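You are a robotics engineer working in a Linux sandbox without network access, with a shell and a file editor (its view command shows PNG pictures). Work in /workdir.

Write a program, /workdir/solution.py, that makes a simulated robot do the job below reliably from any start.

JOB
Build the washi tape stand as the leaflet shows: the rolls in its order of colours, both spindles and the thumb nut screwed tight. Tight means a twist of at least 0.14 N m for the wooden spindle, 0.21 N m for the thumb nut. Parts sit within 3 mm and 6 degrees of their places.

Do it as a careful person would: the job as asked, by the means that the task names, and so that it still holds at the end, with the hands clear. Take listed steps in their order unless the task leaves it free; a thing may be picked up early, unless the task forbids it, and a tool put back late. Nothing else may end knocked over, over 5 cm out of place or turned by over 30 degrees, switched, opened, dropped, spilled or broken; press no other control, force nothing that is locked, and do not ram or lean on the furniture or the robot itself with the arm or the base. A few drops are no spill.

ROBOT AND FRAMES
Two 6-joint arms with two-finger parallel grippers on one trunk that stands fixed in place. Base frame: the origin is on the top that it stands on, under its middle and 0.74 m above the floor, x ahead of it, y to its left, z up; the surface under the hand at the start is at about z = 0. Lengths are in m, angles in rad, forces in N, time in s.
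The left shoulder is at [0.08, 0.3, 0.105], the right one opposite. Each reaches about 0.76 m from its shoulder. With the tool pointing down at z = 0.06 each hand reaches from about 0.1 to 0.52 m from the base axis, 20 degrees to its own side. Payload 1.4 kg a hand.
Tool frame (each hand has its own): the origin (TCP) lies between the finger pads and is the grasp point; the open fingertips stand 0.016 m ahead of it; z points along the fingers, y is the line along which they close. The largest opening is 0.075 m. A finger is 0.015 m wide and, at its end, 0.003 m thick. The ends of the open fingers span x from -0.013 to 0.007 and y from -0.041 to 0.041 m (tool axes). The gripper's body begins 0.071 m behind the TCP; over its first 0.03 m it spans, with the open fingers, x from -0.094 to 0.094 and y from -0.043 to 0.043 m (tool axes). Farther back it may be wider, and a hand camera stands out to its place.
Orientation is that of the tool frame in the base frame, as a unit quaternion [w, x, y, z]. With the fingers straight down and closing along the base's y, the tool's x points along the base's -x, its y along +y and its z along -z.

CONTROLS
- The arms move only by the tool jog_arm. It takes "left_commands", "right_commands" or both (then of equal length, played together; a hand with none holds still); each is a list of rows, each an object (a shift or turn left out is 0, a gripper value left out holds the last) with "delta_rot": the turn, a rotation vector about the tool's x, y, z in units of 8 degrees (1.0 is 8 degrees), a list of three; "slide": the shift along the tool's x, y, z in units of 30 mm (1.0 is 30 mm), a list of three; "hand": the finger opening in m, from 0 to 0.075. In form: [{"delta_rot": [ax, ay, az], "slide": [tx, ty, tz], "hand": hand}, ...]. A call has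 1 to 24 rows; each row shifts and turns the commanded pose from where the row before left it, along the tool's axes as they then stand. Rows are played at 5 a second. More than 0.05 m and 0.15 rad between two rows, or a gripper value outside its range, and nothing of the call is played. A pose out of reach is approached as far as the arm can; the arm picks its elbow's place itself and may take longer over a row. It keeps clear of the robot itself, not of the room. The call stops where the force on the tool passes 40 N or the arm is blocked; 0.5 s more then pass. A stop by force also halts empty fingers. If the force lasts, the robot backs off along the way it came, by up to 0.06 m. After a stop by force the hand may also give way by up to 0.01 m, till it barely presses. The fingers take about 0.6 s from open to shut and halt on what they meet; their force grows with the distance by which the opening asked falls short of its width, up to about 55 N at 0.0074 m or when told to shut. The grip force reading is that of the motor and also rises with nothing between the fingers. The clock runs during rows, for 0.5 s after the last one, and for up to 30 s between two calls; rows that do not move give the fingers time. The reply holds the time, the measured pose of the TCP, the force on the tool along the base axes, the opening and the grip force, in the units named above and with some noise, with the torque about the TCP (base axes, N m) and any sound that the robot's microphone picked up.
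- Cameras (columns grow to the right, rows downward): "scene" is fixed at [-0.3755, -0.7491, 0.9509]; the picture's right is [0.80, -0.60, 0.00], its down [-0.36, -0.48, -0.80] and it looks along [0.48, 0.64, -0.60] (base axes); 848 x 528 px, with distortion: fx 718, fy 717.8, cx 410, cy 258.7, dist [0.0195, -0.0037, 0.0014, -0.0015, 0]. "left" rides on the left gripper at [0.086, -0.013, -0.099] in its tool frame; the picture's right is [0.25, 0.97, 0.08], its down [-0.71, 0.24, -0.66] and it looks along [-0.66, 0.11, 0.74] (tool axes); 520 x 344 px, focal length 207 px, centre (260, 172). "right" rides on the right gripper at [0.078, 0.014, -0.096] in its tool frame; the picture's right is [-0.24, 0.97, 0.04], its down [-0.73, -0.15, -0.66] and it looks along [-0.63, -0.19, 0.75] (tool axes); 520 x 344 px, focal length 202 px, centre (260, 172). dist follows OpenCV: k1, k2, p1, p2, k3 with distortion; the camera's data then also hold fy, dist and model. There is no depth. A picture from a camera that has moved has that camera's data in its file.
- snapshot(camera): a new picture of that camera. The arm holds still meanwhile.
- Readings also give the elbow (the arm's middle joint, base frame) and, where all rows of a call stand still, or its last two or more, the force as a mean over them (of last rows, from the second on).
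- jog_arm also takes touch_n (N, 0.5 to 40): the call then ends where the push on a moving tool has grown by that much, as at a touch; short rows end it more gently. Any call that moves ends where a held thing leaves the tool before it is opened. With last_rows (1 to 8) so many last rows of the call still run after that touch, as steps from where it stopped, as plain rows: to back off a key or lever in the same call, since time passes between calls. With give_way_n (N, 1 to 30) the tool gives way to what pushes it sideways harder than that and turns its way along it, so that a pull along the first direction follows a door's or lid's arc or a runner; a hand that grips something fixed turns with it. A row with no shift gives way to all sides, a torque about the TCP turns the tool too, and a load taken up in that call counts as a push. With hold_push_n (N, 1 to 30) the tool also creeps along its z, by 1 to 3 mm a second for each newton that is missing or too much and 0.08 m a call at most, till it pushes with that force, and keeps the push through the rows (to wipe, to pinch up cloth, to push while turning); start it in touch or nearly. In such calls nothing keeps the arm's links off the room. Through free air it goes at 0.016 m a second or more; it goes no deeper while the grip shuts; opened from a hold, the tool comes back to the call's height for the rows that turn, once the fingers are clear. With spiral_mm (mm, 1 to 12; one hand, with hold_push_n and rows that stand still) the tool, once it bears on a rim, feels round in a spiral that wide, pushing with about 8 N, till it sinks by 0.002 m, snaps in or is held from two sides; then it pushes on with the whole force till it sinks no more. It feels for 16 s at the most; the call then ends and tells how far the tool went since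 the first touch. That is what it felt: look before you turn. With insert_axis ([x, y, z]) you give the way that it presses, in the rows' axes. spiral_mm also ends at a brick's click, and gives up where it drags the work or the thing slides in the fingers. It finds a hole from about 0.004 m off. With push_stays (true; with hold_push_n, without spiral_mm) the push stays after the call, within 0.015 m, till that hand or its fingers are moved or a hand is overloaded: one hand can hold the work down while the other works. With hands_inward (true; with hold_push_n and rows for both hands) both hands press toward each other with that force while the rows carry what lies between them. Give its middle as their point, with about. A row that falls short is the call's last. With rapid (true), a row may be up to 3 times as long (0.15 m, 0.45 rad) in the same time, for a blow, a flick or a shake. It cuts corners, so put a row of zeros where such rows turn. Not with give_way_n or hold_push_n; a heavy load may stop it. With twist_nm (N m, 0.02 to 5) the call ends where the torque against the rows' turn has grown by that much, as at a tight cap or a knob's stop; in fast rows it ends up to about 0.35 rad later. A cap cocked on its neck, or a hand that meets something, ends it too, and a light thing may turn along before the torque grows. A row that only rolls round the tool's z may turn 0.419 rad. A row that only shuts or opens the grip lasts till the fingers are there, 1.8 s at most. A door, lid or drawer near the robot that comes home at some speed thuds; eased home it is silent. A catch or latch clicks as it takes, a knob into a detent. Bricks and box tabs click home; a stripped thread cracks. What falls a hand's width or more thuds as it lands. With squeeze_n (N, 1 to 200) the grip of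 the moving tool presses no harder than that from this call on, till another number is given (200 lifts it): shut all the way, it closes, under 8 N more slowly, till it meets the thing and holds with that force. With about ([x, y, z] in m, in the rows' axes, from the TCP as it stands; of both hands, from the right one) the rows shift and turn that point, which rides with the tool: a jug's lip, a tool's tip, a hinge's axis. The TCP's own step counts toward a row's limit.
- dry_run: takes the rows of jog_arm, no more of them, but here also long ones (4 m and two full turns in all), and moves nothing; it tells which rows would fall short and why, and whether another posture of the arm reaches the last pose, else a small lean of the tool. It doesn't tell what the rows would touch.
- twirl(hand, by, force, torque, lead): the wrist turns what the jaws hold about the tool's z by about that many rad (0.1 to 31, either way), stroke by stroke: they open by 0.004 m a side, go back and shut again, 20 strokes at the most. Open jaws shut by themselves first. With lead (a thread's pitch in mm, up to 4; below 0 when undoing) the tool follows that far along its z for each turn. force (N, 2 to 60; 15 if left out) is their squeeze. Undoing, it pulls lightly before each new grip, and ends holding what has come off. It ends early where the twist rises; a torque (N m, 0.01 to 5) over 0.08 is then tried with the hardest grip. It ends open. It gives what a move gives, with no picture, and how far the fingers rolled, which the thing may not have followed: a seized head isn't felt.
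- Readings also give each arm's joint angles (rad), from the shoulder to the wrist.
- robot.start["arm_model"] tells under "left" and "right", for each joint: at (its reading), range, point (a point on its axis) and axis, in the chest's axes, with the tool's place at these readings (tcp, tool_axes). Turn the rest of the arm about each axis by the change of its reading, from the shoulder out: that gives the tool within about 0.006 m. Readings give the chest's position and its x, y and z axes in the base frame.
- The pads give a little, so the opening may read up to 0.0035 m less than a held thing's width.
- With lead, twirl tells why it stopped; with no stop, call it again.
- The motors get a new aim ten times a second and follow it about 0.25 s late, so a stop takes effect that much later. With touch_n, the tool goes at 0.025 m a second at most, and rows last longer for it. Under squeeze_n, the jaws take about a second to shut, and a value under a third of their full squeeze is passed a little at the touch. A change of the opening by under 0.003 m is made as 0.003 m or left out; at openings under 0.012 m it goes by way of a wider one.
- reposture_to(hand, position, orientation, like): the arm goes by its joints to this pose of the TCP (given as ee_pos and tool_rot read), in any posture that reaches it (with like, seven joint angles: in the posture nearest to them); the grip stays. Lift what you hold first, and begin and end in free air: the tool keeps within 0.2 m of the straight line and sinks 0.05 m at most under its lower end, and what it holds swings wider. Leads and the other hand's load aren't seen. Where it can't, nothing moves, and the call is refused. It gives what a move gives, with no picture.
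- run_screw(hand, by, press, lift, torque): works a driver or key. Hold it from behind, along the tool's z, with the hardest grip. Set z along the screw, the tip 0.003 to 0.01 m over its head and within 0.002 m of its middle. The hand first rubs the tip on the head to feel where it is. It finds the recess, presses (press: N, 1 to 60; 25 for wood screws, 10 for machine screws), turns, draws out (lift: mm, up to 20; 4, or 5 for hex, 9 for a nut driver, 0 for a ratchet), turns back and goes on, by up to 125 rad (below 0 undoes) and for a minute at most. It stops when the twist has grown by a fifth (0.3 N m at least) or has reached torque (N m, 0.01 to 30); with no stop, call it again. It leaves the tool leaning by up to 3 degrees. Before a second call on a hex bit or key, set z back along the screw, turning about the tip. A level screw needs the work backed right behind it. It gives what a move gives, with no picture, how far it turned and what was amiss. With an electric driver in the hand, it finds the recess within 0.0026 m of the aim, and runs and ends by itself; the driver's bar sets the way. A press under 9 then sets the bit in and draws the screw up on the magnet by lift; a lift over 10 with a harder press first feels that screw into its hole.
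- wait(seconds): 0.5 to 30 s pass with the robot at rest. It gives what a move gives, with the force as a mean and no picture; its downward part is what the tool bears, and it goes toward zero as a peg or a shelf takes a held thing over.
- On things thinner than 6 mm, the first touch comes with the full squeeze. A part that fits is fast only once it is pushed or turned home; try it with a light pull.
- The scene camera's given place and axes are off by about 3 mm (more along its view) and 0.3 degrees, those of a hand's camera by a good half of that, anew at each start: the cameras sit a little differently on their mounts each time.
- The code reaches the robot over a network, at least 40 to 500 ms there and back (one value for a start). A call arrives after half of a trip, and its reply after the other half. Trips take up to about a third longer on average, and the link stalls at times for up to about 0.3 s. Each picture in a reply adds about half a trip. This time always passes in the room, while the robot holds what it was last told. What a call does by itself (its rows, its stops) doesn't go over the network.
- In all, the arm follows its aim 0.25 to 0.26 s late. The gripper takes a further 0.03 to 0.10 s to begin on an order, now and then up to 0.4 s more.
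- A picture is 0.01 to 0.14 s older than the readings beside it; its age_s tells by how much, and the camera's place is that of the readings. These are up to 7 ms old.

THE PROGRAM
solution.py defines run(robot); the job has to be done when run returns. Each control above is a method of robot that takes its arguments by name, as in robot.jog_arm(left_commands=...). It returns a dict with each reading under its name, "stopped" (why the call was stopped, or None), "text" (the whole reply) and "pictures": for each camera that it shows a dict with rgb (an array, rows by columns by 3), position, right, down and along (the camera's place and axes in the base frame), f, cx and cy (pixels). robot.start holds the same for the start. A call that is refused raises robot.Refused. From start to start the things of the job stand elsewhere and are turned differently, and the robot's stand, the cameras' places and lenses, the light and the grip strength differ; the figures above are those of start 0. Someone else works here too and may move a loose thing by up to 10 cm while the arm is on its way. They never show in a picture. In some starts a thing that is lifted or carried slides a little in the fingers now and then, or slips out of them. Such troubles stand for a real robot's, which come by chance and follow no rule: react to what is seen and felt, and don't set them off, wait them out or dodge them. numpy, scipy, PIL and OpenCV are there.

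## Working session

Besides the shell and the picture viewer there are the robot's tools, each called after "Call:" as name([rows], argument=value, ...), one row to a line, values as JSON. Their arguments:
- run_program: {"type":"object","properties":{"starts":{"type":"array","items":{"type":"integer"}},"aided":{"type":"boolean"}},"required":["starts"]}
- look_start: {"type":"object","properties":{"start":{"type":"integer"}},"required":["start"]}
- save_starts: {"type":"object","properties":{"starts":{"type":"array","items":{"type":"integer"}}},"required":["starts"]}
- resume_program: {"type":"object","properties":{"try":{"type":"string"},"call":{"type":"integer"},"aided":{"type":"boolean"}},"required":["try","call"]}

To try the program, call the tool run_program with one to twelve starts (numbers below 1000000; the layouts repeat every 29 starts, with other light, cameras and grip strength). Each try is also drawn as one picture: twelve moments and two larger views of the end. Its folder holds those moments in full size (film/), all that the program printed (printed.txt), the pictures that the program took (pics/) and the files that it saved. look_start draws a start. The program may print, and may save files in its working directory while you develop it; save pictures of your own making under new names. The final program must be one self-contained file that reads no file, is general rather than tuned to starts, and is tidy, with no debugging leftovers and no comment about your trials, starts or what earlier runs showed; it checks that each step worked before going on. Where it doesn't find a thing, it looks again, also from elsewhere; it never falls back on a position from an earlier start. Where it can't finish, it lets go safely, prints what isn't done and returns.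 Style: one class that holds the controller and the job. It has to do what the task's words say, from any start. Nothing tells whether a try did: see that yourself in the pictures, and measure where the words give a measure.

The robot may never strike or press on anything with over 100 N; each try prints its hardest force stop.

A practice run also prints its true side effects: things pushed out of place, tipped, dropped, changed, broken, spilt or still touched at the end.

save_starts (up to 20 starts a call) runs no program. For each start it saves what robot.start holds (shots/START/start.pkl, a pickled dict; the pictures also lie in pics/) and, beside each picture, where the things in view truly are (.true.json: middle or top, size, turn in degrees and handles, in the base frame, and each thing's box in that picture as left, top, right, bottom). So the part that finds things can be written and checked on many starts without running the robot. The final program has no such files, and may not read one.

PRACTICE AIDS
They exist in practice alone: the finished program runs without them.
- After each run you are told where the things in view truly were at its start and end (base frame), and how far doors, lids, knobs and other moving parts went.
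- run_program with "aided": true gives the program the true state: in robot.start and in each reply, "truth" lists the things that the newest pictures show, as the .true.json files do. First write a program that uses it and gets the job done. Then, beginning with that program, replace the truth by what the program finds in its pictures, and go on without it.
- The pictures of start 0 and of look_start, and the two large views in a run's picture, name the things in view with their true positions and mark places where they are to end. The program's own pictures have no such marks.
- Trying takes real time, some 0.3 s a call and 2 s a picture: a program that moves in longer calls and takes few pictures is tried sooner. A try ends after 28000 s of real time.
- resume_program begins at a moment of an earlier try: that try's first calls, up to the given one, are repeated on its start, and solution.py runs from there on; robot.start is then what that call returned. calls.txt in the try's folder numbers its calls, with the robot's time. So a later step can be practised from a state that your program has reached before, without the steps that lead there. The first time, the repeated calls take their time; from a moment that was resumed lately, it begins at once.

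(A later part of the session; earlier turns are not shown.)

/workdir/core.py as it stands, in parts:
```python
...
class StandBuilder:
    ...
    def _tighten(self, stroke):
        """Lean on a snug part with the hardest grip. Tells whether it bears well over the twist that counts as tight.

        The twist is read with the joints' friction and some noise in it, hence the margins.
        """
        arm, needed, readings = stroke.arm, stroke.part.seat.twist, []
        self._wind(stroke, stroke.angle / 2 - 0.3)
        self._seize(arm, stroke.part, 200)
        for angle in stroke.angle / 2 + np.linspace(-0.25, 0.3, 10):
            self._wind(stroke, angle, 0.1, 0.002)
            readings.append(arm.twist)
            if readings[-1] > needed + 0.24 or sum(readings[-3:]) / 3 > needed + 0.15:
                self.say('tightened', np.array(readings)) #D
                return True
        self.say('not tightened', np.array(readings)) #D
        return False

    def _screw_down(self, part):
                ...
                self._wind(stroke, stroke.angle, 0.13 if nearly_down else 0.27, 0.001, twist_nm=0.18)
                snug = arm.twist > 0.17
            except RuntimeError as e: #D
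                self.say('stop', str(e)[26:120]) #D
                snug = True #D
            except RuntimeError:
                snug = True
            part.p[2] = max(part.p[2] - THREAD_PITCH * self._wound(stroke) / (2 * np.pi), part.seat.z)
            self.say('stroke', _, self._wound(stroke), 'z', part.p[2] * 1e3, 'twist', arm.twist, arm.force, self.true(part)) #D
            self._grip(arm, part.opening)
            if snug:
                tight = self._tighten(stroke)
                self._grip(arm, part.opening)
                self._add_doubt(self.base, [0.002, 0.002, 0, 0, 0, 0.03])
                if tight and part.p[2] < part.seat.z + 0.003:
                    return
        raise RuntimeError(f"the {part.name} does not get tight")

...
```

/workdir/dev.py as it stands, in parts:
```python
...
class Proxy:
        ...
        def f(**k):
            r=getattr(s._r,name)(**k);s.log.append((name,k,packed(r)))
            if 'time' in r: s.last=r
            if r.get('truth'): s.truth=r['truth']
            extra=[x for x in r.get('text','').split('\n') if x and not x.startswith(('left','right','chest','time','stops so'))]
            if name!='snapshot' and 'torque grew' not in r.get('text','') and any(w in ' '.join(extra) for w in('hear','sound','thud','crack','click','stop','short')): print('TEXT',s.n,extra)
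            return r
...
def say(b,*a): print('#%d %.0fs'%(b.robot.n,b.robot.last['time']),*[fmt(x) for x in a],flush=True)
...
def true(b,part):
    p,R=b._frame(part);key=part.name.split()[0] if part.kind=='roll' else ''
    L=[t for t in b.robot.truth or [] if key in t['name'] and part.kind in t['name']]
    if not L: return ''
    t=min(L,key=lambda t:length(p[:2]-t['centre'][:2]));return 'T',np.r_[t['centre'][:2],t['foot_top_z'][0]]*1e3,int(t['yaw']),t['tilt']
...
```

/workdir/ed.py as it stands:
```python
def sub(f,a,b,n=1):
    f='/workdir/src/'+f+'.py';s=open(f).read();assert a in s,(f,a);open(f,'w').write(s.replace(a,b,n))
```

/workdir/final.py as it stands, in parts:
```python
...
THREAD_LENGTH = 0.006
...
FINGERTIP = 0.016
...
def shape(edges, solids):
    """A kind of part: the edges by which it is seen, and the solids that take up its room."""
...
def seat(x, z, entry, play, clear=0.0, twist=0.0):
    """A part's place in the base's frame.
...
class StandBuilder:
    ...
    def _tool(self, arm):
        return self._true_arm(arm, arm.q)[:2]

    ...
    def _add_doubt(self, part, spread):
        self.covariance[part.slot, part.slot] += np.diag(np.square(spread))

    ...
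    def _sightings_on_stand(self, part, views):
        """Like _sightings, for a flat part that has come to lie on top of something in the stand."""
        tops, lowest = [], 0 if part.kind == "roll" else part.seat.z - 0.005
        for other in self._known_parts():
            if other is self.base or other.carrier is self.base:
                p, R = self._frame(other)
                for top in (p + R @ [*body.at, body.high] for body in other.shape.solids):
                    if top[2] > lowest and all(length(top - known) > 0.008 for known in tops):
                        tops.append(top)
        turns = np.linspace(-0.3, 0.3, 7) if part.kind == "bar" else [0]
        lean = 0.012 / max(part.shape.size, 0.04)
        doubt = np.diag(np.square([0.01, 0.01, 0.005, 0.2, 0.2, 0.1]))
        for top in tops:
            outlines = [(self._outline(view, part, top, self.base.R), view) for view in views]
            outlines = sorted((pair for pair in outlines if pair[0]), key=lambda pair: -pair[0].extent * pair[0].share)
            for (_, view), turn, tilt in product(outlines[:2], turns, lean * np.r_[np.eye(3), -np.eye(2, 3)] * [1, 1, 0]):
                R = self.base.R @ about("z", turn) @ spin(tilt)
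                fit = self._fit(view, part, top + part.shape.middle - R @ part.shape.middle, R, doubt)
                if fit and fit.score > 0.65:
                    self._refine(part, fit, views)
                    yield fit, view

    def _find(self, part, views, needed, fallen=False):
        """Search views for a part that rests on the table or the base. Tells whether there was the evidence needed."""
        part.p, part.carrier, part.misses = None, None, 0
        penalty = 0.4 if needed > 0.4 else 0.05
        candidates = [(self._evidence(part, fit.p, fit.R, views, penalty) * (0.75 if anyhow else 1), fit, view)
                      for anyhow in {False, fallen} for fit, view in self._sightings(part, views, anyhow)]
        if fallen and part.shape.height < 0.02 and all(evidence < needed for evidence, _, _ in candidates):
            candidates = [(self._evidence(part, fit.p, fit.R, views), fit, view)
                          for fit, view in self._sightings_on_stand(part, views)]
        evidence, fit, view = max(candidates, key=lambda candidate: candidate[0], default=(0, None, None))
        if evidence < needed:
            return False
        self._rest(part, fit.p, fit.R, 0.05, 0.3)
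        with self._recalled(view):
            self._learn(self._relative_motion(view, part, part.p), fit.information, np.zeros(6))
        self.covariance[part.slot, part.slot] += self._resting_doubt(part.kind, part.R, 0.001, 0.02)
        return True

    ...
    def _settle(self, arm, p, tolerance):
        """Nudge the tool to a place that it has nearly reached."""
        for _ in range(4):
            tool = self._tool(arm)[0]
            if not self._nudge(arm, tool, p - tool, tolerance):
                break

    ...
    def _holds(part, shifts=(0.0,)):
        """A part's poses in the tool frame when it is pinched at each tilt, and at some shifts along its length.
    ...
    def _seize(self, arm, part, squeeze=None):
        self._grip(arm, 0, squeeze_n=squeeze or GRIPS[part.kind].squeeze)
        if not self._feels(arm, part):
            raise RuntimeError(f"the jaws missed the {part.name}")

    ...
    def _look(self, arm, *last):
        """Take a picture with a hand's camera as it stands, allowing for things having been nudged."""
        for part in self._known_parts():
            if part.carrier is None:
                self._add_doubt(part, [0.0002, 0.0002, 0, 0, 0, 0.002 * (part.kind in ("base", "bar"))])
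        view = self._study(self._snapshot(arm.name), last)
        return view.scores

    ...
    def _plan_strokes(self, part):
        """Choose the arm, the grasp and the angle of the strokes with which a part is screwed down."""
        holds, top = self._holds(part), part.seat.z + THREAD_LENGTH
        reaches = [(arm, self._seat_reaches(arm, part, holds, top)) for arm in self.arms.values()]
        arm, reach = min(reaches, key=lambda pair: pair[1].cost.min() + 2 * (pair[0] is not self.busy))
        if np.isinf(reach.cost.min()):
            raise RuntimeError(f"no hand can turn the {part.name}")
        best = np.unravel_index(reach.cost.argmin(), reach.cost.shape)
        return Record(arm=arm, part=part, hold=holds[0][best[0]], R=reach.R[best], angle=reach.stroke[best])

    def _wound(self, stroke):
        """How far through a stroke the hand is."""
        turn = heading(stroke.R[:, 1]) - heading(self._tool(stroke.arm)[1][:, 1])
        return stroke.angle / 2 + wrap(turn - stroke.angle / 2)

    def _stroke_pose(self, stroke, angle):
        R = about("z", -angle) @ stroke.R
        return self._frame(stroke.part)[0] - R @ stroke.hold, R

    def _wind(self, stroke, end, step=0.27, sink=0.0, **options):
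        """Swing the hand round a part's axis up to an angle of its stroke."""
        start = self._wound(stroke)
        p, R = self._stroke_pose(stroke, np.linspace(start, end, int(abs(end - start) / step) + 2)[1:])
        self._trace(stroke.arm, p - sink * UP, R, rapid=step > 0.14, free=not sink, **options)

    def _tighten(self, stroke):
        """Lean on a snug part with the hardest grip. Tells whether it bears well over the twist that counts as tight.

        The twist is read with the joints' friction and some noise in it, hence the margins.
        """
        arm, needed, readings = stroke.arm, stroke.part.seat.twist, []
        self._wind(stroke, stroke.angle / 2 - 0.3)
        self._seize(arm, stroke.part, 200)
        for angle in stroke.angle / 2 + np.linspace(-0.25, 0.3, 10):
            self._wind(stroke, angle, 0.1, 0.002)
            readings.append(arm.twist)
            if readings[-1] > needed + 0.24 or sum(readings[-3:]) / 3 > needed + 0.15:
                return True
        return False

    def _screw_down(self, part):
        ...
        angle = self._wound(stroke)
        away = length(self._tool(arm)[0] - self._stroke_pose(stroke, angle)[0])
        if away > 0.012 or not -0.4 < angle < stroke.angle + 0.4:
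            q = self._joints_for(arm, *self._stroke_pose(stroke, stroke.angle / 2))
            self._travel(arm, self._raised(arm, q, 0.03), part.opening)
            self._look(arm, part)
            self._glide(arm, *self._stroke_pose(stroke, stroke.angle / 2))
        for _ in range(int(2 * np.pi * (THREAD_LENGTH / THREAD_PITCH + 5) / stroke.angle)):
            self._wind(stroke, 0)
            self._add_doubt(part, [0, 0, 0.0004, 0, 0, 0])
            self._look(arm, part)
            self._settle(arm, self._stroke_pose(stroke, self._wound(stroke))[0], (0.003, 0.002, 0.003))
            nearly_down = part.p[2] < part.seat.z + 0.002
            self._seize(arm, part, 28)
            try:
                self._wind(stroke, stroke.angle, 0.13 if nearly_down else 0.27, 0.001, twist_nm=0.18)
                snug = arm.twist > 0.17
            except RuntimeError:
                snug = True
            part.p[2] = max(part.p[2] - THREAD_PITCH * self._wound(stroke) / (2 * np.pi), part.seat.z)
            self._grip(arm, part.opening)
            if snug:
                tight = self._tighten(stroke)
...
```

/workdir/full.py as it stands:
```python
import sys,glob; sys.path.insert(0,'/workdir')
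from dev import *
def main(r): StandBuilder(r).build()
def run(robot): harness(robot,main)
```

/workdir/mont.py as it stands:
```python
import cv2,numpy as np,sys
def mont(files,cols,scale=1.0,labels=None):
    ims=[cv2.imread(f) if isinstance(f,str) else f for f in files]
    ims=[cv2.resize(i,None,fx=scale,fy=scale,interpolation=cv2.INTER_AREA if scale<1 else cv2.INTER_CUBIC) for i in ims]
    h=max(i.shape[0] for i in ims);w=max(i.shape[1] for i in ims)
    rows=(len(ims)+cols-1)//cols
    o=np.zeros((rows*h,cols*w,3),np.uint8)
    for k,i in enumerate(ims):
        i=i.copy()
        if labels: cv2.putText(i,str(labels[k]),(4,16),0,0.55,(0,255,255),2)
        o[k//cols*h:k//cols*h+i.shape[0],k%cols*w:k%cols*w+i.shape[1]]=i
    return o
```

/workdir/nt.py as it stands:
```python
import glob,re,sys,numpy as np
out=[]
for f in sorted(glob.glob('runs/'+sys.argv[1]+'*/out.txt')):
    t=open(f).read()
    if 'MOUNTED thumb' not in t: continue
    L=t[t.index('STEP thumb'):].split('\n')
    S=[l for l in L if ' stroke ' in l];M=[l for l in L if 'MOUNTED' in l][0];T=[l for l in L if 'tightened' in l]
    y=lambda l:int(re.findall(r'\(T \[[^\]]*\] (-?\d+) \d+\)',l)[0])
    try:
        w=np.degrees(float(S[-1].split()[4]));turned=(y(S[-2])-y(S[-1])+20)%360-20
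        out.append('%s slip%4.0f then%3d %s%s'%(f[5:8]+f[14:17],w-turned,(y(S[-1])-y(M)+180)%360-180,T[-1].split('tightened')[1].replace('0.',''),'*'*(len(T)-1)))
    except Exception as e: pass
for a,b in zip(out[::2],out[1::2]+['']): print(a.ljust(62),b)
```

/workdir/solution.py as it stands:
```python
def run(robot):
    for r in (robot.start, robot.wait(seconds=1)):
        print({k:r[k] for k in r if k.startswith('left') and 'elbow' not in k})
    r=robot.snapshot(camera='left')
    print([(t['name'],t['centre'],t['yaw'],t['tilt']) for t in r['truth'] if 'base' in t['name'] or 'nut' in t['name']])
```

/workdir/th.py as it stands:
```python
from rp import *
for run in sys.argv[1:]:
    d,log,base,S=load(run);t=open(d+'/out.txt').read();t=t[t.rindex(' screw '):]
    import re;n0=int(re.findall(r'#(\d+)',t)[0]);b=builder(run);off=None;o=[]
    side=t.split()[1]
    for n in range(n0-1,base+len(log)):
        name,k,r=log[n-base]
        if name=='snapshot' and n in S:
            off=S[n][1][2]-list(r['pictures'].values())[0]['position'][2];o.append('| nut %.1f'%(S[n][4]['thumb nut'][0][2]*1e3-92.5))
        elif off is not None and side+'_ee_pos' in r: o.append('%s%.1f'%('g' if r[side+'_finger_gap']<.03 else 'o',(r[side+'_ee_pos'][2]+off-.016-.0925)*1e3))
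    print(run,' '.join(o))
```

```bash
cd /workdir && export OMP_NUM_THREADS=1 OPENBLAS_NUM_THREADS=1; ls runs | tail -20; cat rp.py; cat dev.py; for r in $(ls runs | grep ^045); do python3 th.py $r 2>/dev/null | cut -c1-900; done
```

```text
044_start530
044_start531
044_start532
044_start533
044_start534
044_start535
045_start524
045_start525
045_start526
045_start527
045_start529
045_start533
045_start534
045_start536
046_start529
047_start529
048_start529
049_start529
050_start529
051_start529
"""replay of logged looks"""
import glob,functools
from dev import *
from mont import mont
@functools.lru_cache(3)
def load(run):
    run=glob.glob('runs/'+run+'*')[0]
    log=pickle.load(open(run+'/log.pkl','rb'));base,S=pickle.load(open(run+'/states.pkl','rb'))
    return run,log,base,{s[0]:s for s in S}
def dec(pic): return dict(pic,rgb=cv2.imdecode(pic['rgb'],1))
@functools.lru_cache(3)
def builder(run):
    run,log,base,S=load(run)
    n,b=pickle.load(open(sorted(glob.glob(run+'/ck_*.pkl'))[0],'rb'))
    for part in b.parts: part.shape=SHAPES[part.kind]
    return b
def replay(run,n):
    b=builder(run);run,log,base,S=load(run)
    _,p,R,gap,poses,seen,sc=S[n]
    k=n-base
    while 'left_ee_pos' not in log[k][2]: k-=1
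    b._read(log[k][2])
    (cam,pic),=log[n-base][2]['pictures'].items()
    for part in b.parts:
        part.carrier=None;part.p,part.R=poses.get(part.name,(None,np.eye(3)))
    v=b._make_view(cam,dec(pic));v.p,v.R=p,R
    return b,v,sc
def draw(v,fits,box,z=3):
    im=(255*np.clip(v.image*0.7,0,1)**0.8).astype(np.uint8)[...,::-1]
    im=cv2.resize(im,None,fx=z,fy=z,interpolation=cv2.INTER_CUBIC)
    for f in fits:
        if f:
            o,good=f.dbg
            for u,g in zip(o.pixels,good): cv2.circle(im,tuple((u*z+z/2).astype(int).tolist()),1,(0,255,0) if g else (0,0,255),-1)
    return im[z*box[1]:z*box[3],z*box[0]:z*box[2]]
if __name__=='__main__':
    ims=[];names=[]
    for item in sys.argv[1].split():
        run,n,key=item.split(':');b,v,sc=replay(run,int(n))
        P=[p for p in b.parts if key in p.name]
        fits=[b._fit(v,p,p.p,p.R,np.diag([.001,.001,.001,.02,.02,.02])**2) for p in P]
        c=np.clip(project(v,P[0].p+P[0].R@P[0].shape.middle).astype(int),65,[455,279]).tolist()
        ims.append(draw(v,fits,[c[0]-65,c[1]-65,c[0]+65,c[1]+65]));names.append(n+' '+' '.join('%.2f'%f.score for f in fits if f))
    cv2.imwrite('tmp/m1.jpg',mont(ims,min(4,len(ims)),1,names))
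"""Development harness: logging proxy, checkpoints."""
import sys,pickle,time,os,traceback
sys.path.insert(0,'/workdir')
from core import *
import core
np.set_printoptions(precision=2,suppress=True,linewidth=220)
def packed(r): return dict(r,pictures={c:dict(p,rgb=cv2.imencode('.png',p['rgb'])[1]) for c,p in r.get('pictures',{}).items()})
class Proxy:
    dry=False
    def __init__(s,robot):
        s._r=robot;s.start=dict(robot.start);s.Refused=robot.Refused
        s.log=[('start',{},packed(s.start))];s.last=s.start;s.truth=s.start.get('truth');s.base=0
    def __getattr__(s,name):
        def f(**k):
            r=getattr(s._r,name)(**k);s.log.append((name,k,packed(r)))
            if 'time' in r: s.last=r
            if r.get('truth'): s.truth=r['truth']
            extra=[x for x in r.get('text','').split('\n') if x and not x.startswith(('left','right','chest','time','stops so'))]
            if name!='snapshot' and 'torque grew' not in r.get('text','') and any(w in ' '.join(extra) for w in('hear','sound','thud','crack','click','stop','short')): print('TEXT',s.n,extra)
            return r
        return f
    @property
    def n(s): return s.base+len(s.log)-1
def fmt(x):
    if isinstance(x,(float,np.floating)): return '%.2f'%x
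    if isinstance(x,np.ndarray): return '['+' '.join(('%.1f' if np.abs(x).max()>1.001 else '%.2f')%v for v in x.ravel())+']'
    if isinstance(x,(tuple,list)): return '('+' '.join(fmt(v) for v in x)+')'
    return str(x)
def say(b,*a): print('#%d %.0fs'%(b.robot.n,b.robot.last['time']),*[fmt(x) for x in a],flush=True)
STATES=[]
def said(b,v,arm):
    h=arm.held;sc=v.scores;v.seen={k:bool(x>=MATCH) for k,x in sc.items()}
    STATES.append((b.robot.n,v.p,v.R,v.gap,{p.name:b._frame(p) for p in b._known_parts()},dict(v.seen),sc))
    b.say(' look',sum(x==True for x in v.seen.values()),'base',sc.get('base'),[(n[:6],sc[n]) for n,x in v.seen.items() if x==False],*(('held',sc.get(h.name),h.p*1e3,h.R[:2,2]*57.3) if h else ()))
def where(b,part,seat=None):
    p,R=b._frame(part);l=(p-b.base.p)@b.base.R
    l[0]-=np.round(l[0]/STUD_OFFSET)*STUD_OFFSET
    return l*1e3,R[:2,2]*57.3
def true(b,part):
    p,R=b._frame(part);key=part.name.split()[0] if part.kind=='roll' else ''
    L=[t for t in b.robot.truth or [] if key in t['name'] and part.kind in t['name']]
    if not L: return ''
    t=min(L,key=lambda t:length(p[:2]-t['centre'][:2]));return 'T',np.r_[t['centre'][:2],t['foot_top_z'][0]]*1e3,int(t['yaw']),t['tilt']
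def checkpoint(b,tag):
    r=b.robot;b.robot=None;b.__dict__.pop('debug',None)
    pickle.dump((r.n,b),open(f'ck_{r.n}.pkl','wb'));b.robot=r
    b.say('== STEP',tag)
def setback(b):
    e=sys.exc_info()[1];b.say('SETBACK',repr(e)[:150])
    if type(e) is not RuntimeError: traceback.print_exc(file=sys.stdout)
for f in (say,said,where,true,checkpoint,setback): setattr(StandBuilder,f.__name__,f)
def restore(robot,path):
    n,b=pickle.load(open(path,'rb'));b.robot=robot;robot.base=n
    for part in b.parts: part.shape=SHAPES[part.kind]
    return b
def harness(robot,main):
    so=sys.stdout;sys.stdout=open('out.txt','w',buffering=1)
    r=Proxy(robot)
    try: main(r)
    except Exception:
        traceback.print_exc(file=sys.stdout);print(traceback.format_exc()[-400:],file=so)
    import resource;print('MEM',resource.getrusage(0).ru_maxrss//1024,'CPU',int(time.process_time()))
    pickle.dump(r.log,open('log.pkl','wb'));pickle.dump((r.base,STATES),open('states.pkl','wb'))
    sys.stdout=so
045_start524 | nut -92.6 o-28.0 g-28.1 g-30.2 o-30.4 o-30.0 | nut -92.6 g-30.2 g-32.1 o-32.4 o-29.1 | nut -92.6 g-29.8 g-32.1 o-32.1 o-29.4 | nut -92.6 g-29.4 g-31.6 o-31.8 o-29.3 | nut -92.6 g-29.6 g-31.9 o-33.5 o-29.0 | nut -92.6 g-30.0 g-32.5 o-33.7 o-30.6 | nut -92.6 g-30.1 g-32.4 o-32.6 o-31.2 | nut -92.6 g-31.6 g-33.7 o-34.0 o-31.3 | nut -92.6 g-31.5 g-34.4 o-34.5 o-31.4 | nut -92.6 g-31.7 g-33.9 o-34.8 o-31.5 | nut -92.6 g-31.6 g-33.9 o-34.2 o-32.1 | nut -92.6 g-32.5 g-34.5 o-34.9 o-31.3 | nut -92.6 g-31.6 g-34.0 o-34.0 o-33.3 | nut -92.6 g-34.1 g-36.3 o-36.3 o-33.3 | nut -92.6 g-33.6 g-36.0 o-36.4 o-33.6 | nut -92.6 g-33.9 g-34.6 o-34.7 o-35.9 g-35.4 g-35.6 g-35.6 g-35.7 g-35.7 o-35.9 o6.5 | nut -92.6 g-8.0 | nut -92.6 g-43.6 | nut -92.6 g-53.6 g-55.6 g-55.2 g-55.8 g-56.4 g-25.5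 g55.8 | nut -92.6 g44.9 | nut -92.6 g45.9 g46.8 g45.2 g33.9 g23.8 g-41.0 | nut -92.6 g-40.9 g14.7 | nu
045_start525 | nut -93.0 g-29.2 g-30.4 o-30.9 o-29.3 | nut -93.0 g-29.0 g-30.2 o-30.8 o-30.3 | nut -93.0 g-31.0 g-31.9 o-32.1 o-31.1 | nut -93.0 g-31.6 g-32.8 o-32.7 o-32.1 | nut -93.0 g-32.0 g-33.4 o-33.3 o-32.2 | nut -93.0 g-32.3 g-33.3 g-33.4 o-33.4 o-34.4 | nut -93.0 g-34.0 g-35.1 g-34.9 o-35.8 o-35.0 | nut -93.0 g-35.7 g-36.2 g-36.6 o-36.5 o-35.8 | nut -93.0 o-34.2 g-33.8 g-35.4 g-35.1 o-35.5 o-34.8 | nut -93.0 g-34.3 g-35.3 g-35.5 o-37.3 o-35.7 | nut -93.0 g-35.7 g-35.8 o-35.9 o-34.3 g-34.5 g-34.0 g-34.8 g-33.9 g-34.9 g-34.0 o-35.4 o9.9 | nut -93.0 g-8.2 | nut -92.9 g-52.2 | nut -93.0 g-57.4 g-59.9 g-60.0 g-25.3 g54.9 | nut -93.0 g46.1 | nut -93.0 g45.7 g45.6 g37.4 g29.7 g22.6 g-40.3 | nut -93.0 g-40.0 g14.8 | nut -92.9 o-40.1 | nut -92.9 o-75.4 | nut -92.9 o-85.3 o-87.0 o-88.7 o-88.5 o-88.6 o-87.0 o-52.1 o14.9 o15.4 o15.4 o15.4 o27.2 o104.6 o79.8 o71.3 o73.7 o87.1 o28.2 | nut -92.
045_start526 | nut -91.9 o-25.4 g-24.7 g-22.6 o-23.0 o-26.4 | nut -91.9 g-26.6 g-24.1 o-24.0 o-27.6 | nut -91.9 g-28.3 g-25.9 o-24.8 o-27.8 | nut -91.9 g-27.9 g-25.5 o-25.6 o-28.3 | nut -91.9 g-28.7 g-26.2 o-26.2 o-28.2 | nut -91.9 g-29.0 g-26.6 o-26.7 o-29.6 | nut -91.9 g-30.1 g-27.3 o-27.5 o-28.8 | nut -91.9 g-29.7 g-27.2 o-27.3 o-31.3 | nut -91.9 g-31.1 g-28.7 o-28.6 o-30.7 | nut -91.9 g-30.8 g-28.6 o-28.6 o-31.0 | nut -91.9 g-32.0 g-29.2 o-29.3 o-32.0 | nut -91.9 g-32.1 g-29.5 o-29.6 o-32.0 | nut -91.9 g-32.5 g-32.4 o-32.5 o-31.8 g-31.9 g-32.1 g-31.6 g-31.6 g-31.5 g-31.5 g-31.2 o-32.3 o14.1 | nut -91.9 g-13.7 | nut -92.0 g-48.2 | nut -91.9 g-55.1 g-58.7 g-58.6 g-58.6 g-22.3 g56.3 | nut -91.9 g42.2 | nut -91.9 g42.1 g42.1 g43.5 g43.2 g43.3 g35.5 g33.2 g29.8 g29.3 g21.8 g-42.0 | nut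 -92.0 | nut -92.0 | nut -91.9 g-41.8 g14.2 | nut -92.0 o-41.6 | nut -92.0 o-76.4 | nut -92.0 o-86.2 o-87
045527 slip  11 then 17  [06 19 14 14 35 22 29 33 42 47]       
045_start527 | nut 5.7 g3.7 g2.5 o2.5 o4.2 | nut 5.1 g5.1 g4.1 o3.8 o4.4 | nut 4.5 g4.6 g3.3 o3.3 o2.3 | nut 4.0 g2.2 g1.3 o1.2 o3.7 | nut 3.4 o3.3 g3.6 g2.7 o2.4 o2.3 | nut 2.8 g2.6 g1.2 o1.2 o1.3 | nut 2.2 g0.9 g-0.1 o-0.2 o0.7 | nut 1.5 g0.8 g-0.6 o-0.7 o0.7 | nut 0.9 g0.6 g-1.9 o-1.8 o-2.7 g-3.0 g-2.6 g-3.1 g-2.5 g-2.4 g-3.6 g-3.1 g-3.2 g-2.3 g-2.2 g-2.4 o-2.7 o7.9 | nut 0.7 o143.1
045_start529 | nut -92.6 o-26.2 o-28.1 | nut -92.6 g-24.1 g-23.1 o-23.1 o-26.0 | nut -92.5 g-26.0 g-25.2 o-25.3 o-26.9 | nut -92.5 g-26.9 g-26.1 o-26.0 o-27.8 | nut -92.5 g-27.8 g-26.7 o-27.3 o-28.5 | nut -92.5 g-28.3 g-27.4 o-27.9 o-28.1 | nut -92.5 g-28.1 g-27.2 o-27.5 o-29.1 | nut -92.5 g-29.1 g-27.7 g-27.8 o-27.9 o-30.1 | nut -92.5 g-30.0 g-28.6 g-28.9 o-28.8 o-29.7 | nut -92.5 g-30.2 g-28.8 g-29.2 o-29.1 o-30.1 | nut -92.5 g-30.2 g-28.9 g-29.3 o-29.4 o-30.6 | nut -92.5 g-30.6 g-30.6 o-30.6 o-29.9 g-30.0 g-29.9 g-29.9 g-29.8 o-29.7 o15.1 | nut -92.5 g-12.5 | nut -92.5 g-48.5 | nut -92.6 g-59.1 g-61.9 g-61.2 g-61.3 g-28.7 g52.8 | nut -92.6 g44.1 | nut -92.6 | nut -92.6 g43.5 g40.3 g40.0 g40.0 g39.5 g37.0 g35.9 g30.9 g30.7 g26.8 g26.5 g20.0 g-43.6 | nut -92.6 g-38.0 g-32.3 g-27.5 g-23.4 g-17.0 g-10.9 g-5.7 g-0.4 g5.9 g12.1 g17.5 g24.2 g30.2 g35.9 g41.8 g49.1 g53.6 | nut -92.7 g44.3 | n
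045_start533 | nut -92.4 g-26.5 g-27.9 o-27.4 o-26.1 | nut -92.4 g-25.9 g-27.0 o-27.1 o-26.9 | nut -92.4 g-27.1 g-28.2 o-28.5 o-27.6 | nut -92.4 g-27.3 g-28.6 o-28.6 o-27.8 | nut -92.4 g-27.6 g-28.9 o-29.4 o-27.5 | nut -92.4 g-27.4 g-28.7 o-29.3 o-28.0 | nut -92.4 g-28.8 g-29.9 o-29.9 o-28.5 | nut -92.4 g-28.4 g-29.9 o-29.9 o-29.3 | nut -92.4 g-28.8 g-30.2 o-30.1 o-28.9 | nut -92.4 o-29.0 g-29.1 g-30.2 o-30.3 o-29.3 | nut -92.4 g-29.7 g-30.6 o-30.9 o-30.9 | nut -92.4 g-30.5 g-31.9 o-31.9 o-31.1 | nut -92.4 g-31.6 g-32.6 o-32.7 o-31.7 | nut -92.4 o-31.6 g-31.7 g-33.0 o-33.1 o-31.9 | nut -92.4 g-31.4 g-33.0 o-33.3 o-32.0 | nut -92.4 g-32.0 g-32.0 o-32.1 o-32.6 g-32.6 g-33.0 g-32.9 g-32.8 g-32.7 o-33.1 o12.3 | nut -92.4 g-10.4 | nut -92.4 g-45.5 | nut -92.4 g-55.2 g-58.8 g-58.9 g-59.0 g-27.5 g54.3 | nut -92.4 g42.3 | nut -92.4 g42.0 g42.5 g45.2 g44.9 g38.8 g31.9 g25.0 g-41.2 | nut -92.4 g-4
045_start534 | nut -92.6 g-27.7 g-28.3 o-28.8 o-27.8 | nut -92.6 g-27.7 g-29.0 o-29.1 o-29.4 | nut -92.6 g-29.3 g-30.4 o-30.4 o-29.1 | nut -92.6 g-29.1 g-30.2 o-30.4 o-30.3 | nut -92.6 g-30.3 g-30.9 o-30.9 o-29.9 | nut -92.6 g-30.2 g-31.1 o-31.2 o-31.1 | nut -92.6 g-30.9 g-31.7 o-32.1 o-30.9 | nut -92.6 g-30.8 g-31.7 o-32.2 o-32.7 | nut -92.6 g-32.7 g-33.4 o-33.5 o-31.8 | nut -92.6 g-32.0 g-32.9 o-32.8 o-32.1 | nut -92.6 g-31.9 g-32.8 o-32.7 o-32.5 | nut -92.6 g-32.4 g-33.5 o-33.5 o-32.4 | nut -92.6 g-32.7 g-33.8 o-34.5 o-33.9 | nut -92.6 g-33.1 g-34.0 o-34.2 o-32.9 | nut -92.6 g-32.3 g-33.5 o-33.5 o-33.3 | nut -92.6 g-33.3 g-33.1 o-33.2 o-32.3 g-32.2 g-32.3 g-32.2 g-32.2 g-32.2 o-32.4 o12.2 | nut -92.5 g-16.4 | nut -92.6 g-49.0 | nut -92.6 g-59.4 g-60.7 g-60.5 g-60.8 g-60.1 g-59.7 g-24.8 g53.8 | nut -92.5 g40.9 | nut -92.6 g40.7 g34.7 g29.1 g28.7 g25.8 g25.2 g19.8 g-45.6 | nut -92.6 | n
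045536 slip  -2 then  4  [31 41 49]*                           
045_start536 | nut 5.0 g17.2 g20.3 o20.3 o17.4 | nut 4.4 g17.5 g20.9 o20.6 o16.3 | nut 3.7 g16.7 g19.6 o19.7 o16.1 | nut 3.0 g15.6 g18.8 o18.6 o16.3 | nut 2.2 o16.0 g15.2 g18.3 o18.2 o14.9 | nut 1.6 g14.1 g17.5 o17.2 o14.1 | nut 0.9 g14.2 g19.9 g17.7 o17.1 o13.0 | nut 0.1 g12.4 g18.1 g15.7 o15.6 o16.6 g16.8 g16.6 g16.7 g16.7 g17.1 g16.8 g17.1 g17.1 g17.0 g17.1 g17.3 o17.2 o12.4 | nut -0.5 g12.2 g13.1 o13.1 o15.8 g15.8 g15.7 g15.9 g16.1 o16.1 o26.0 | nut -0.3 o131.2
```

```bash
cd /workdir && export OMP_NUM_THREADS=1 OPENBLAS_NUM_THREADS=1; cat > tmp/e.py <<'EOF'
from ed import sub
sub('h_mount', '''        """Choose the arm, the grasp and the angle of the strokes with which a part is screwed down."""
        holds, top = self._holds(part), part.seat.z + THREAD_LENGTH
''', '''        """Choose the arm, the grasp and the angle of the strokes with which a part is screwed down.

        The grasp is a little higher than for carrying, so that the fingertips cannot catch the bar under the nut.
        """
        holds, top = self._holds(part, (0.003,)), part.seat.z + THREAD_LENGTH
''')
sub('h_mount', '''    def _tighten(self, stroke):
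''', '''    def _take_hold(self, stroke, angle, squeeze):
        """Swing the open hand to an angle of its stroke, see how far down the part is, and grip it there."""
        arm, part = stroke.arm, stroke.part
        self._wind(stroke, angle)
        self._add_doubt(part, [0, 0, 0.0004, 0, 0, 0])
        self._look(arm, part)
        self._settle(arm, self._stroke_pose(stroke, self._wound(stroke))[0], (0.003, 0.0012, 0.003))
        self._seize(arm, part, squeeze)
        self.say('hold', self.tips(arm, part)) #D

    def _tighten(self, stroke):
''')
sub('h_mount', '''        self._wind(stroke, stroke.angle / 2 - 0.3)
        self._seize(arm, stroke.part, 200)
''', '''        self._take_hold(stroke, stroke.angle / 2 - 0.3, 200)
''')
sub('h_mount', '''            self._wind(stroke, 0)
            self._add_doubt(part, [0, 0, 0.0004, 0, 0, 0])
            self._look(arm, part)
            self._settle(arm, self._stroke_pose(stroke, self._wound(stroke))[0], (0.003, 0.002, 0.003))
            nearly_down = part.p[2] < part.seat.z + 0.002
            self._seize(arm, part, 28)
''', '''            self._take_hold(stroke, 0, 28)
            nearly_down = part.p[2] < part.seat.z + 0.002
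''')
sub('h_mount', '''arm.twist, arm.force, self.true(part)) #D
''', '''arm.twist, arm.force, self.true(part)) #D
            self.say('end', self.tips(arm, part)) #D
''')
sub('h_mount', '''                self.say('tightened', np.array(readings)) #D
''', '''                self.say('tightened', np.array(readings)) #D
                self.say('end', self.tips(arm, stroke.part)) #D
''')
sub('d_find', '''        lean = 0.012 / max(part.shape.size, 0.04)
''', '''        tilts = np.r_[np.diag([1, 1, 0]), -np.eye(2, 3)] * 0.012 / max(part.shape.size, 0.04)
''')
sub('d_find', '''product(outlines[:2], turns, lean * np.r_[np.eye(3), -np.eye(2, 3)] * [1, 1, 0]):''', '''product(outlines[:2], turns, tilts):''')
sub('d_find', '''        """Search views for a part that rests on the table or the base. Tells whether there was the evidence needed."""
''', '''        """Search views for a part on the table; if it has fallen, also askew and on the stand.

        Tells whether there was the evidence needed.
        """
''')
EOF
PYTHONPATH=. python3 tmp/e.py
python3 - <<'EOF'
s=open('/workdir/dev.py').read()
s=s.replace("def checkpoint(b,tag):","""def tips(b,arm,part):
    p,R=b._tool(arm);c=np.array([[x,y,FINGERTIP] for x in(-.005,.007) for y in(-.015,.015)])
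    return ((p+c@R.T)[:,2].min()-part.seat.z)*1e3,(part.p[2]-part.seat.z)*1e3
def checkpoint(b,tag):""").replace("true,checkpoint,setback)","true,tips,checkpoint,setback)")
open('/workdir/dev.py','w').write(s)
EOF
python3 build.py && awk 'length>120' final.py; python3 smoke.py 2>&1 | tail -5; cat smoke.py; cp full.py solution.py
```

```text
bending route 79.09
purple roll 3 [0.04 0.03 0.03  inf] 8.99285340309143
bending route 79.06
plan thumb nut left cost 2.20 0.45 1.68 tilt 7.00 0 via None
thumb nut 3 [0.04 0.03 0.03  inf] 1.6927270889282227
import sys;sys.argv=['','[]']
import core;adm=core.StandBuilder._admits
from g9 import *
i=6
s=pickle.load(open(f'shots/{i}/start.pkl','rb'));b=StandBuilder(Record(start=s,dry=True,dry_run=lambda **k:{'text':str(len(list(k.values())[0]))},jog_arm=lambda **k:dict(s,stopped=None)));from_truth(b,truth(i));b.floor=0;b.bare[:]=True;b.wall[:]=.55
StandBuilder.say=lambda b,*a:print(*[fmt(x) for x in a]);StandBuilder._admits=adm;b._make_way_for=lambda a:None
for part in b.to_do[::4]:
    t=time.time();pl=b._plan(part);q=b._joints_for(pl.arm,pl.p+b._headroom(pl.arm,pl.p,pl.R,.04)*UP,pl.R);print(part.name,len(b._route(pl.arm,q,.06)),b._clearance(pl.arm,q[None],.06)[:,0],time.time()-t);b._travel(pl.arm,q,.06)Traceback (most recent call last):
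  File "/workdir/build.py", line 6, in <module>
    ns={};exec(final,ns);C=ns['StandBuilder'];tree=ast.parse(final)
          ~~~~^^^^^^^^^^
  File "<string>", line 13, in <module>
    from ._cythonized_array_utils import *
  File "scipy/linalg/_cythonized_array_utils.pyx", line 11, in init scipy.linalg._cythonized_array_utils
    from scipy._lib._array_api import (Array, array_namespace, is_lazy_array,
                                       is_numpy, is_marray, xp_result_device,
                                       xp_size, xp_result_type)
    from scipy._lib.array_api_compat import (
    ...<11 lines>...
    )
    from numpy import *  # noqa: F403  # pyright: ignore[reportWildcardImportFromLibrary]
    ^^^^^^^^^^^^^^^^^^^
  File "<frozen importlib._bootstrap>", line 1418, in _handle_fromlist
  File "<frozen importlib._bootstrap>", line 1420, in _handle_fromlist
    import numpy.testing as testing
    from ._private import extbuild
    import pathlib
    from ._local import *
    import ntpath
  File "<frozen importlib._bootstrap>", line 1360, in _find_and_load
  File "<frozen importlib._bootstrap>", line 1331, in _find_and_load_unlocked
  File "<frozen importlib._bootstrap>", line 935, in _load_unlocked
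  File "<frozen importlib._bootstrap>", line 1176, in exec_module
  File "<frozen ntpath>", line 172, in <module>
  File "/workdir/nt.py", line 3, in <module>
    for f in sorted(glob.glob('runs/'+sys.argv[1]+'*/out.txt')):
                                      ~~~~~~~~^^^
IndexError: list index out of range
```

```bash
cd /workdir && export OMP_NUM_THREADS=1 OPENBLAS_NUM_THREADS=1; mv nt.py nutturn.py; rm -f __pycache__/nt.*; python3 -c "
import sys,glob
print([f for f in glob.glob('*.py') if f[:-3] in sys.stdlib_module_names])"; python3 build.py && awk 'length>120' final.py; python3 smoke.py 2>&1 | tail -2; cp full.py solution.py; df -h /workdir | tail -1
```

```text
[]
unused own in _relative_motion
plan thumb nut left cost 2.20 0.45 1.68 tilt 7.00 0 via None
thumb nut 3 [0.04 0.03 0.03  inf] 1.6609172821044922
/dev/vda        252G   17G   65G  21% /
```

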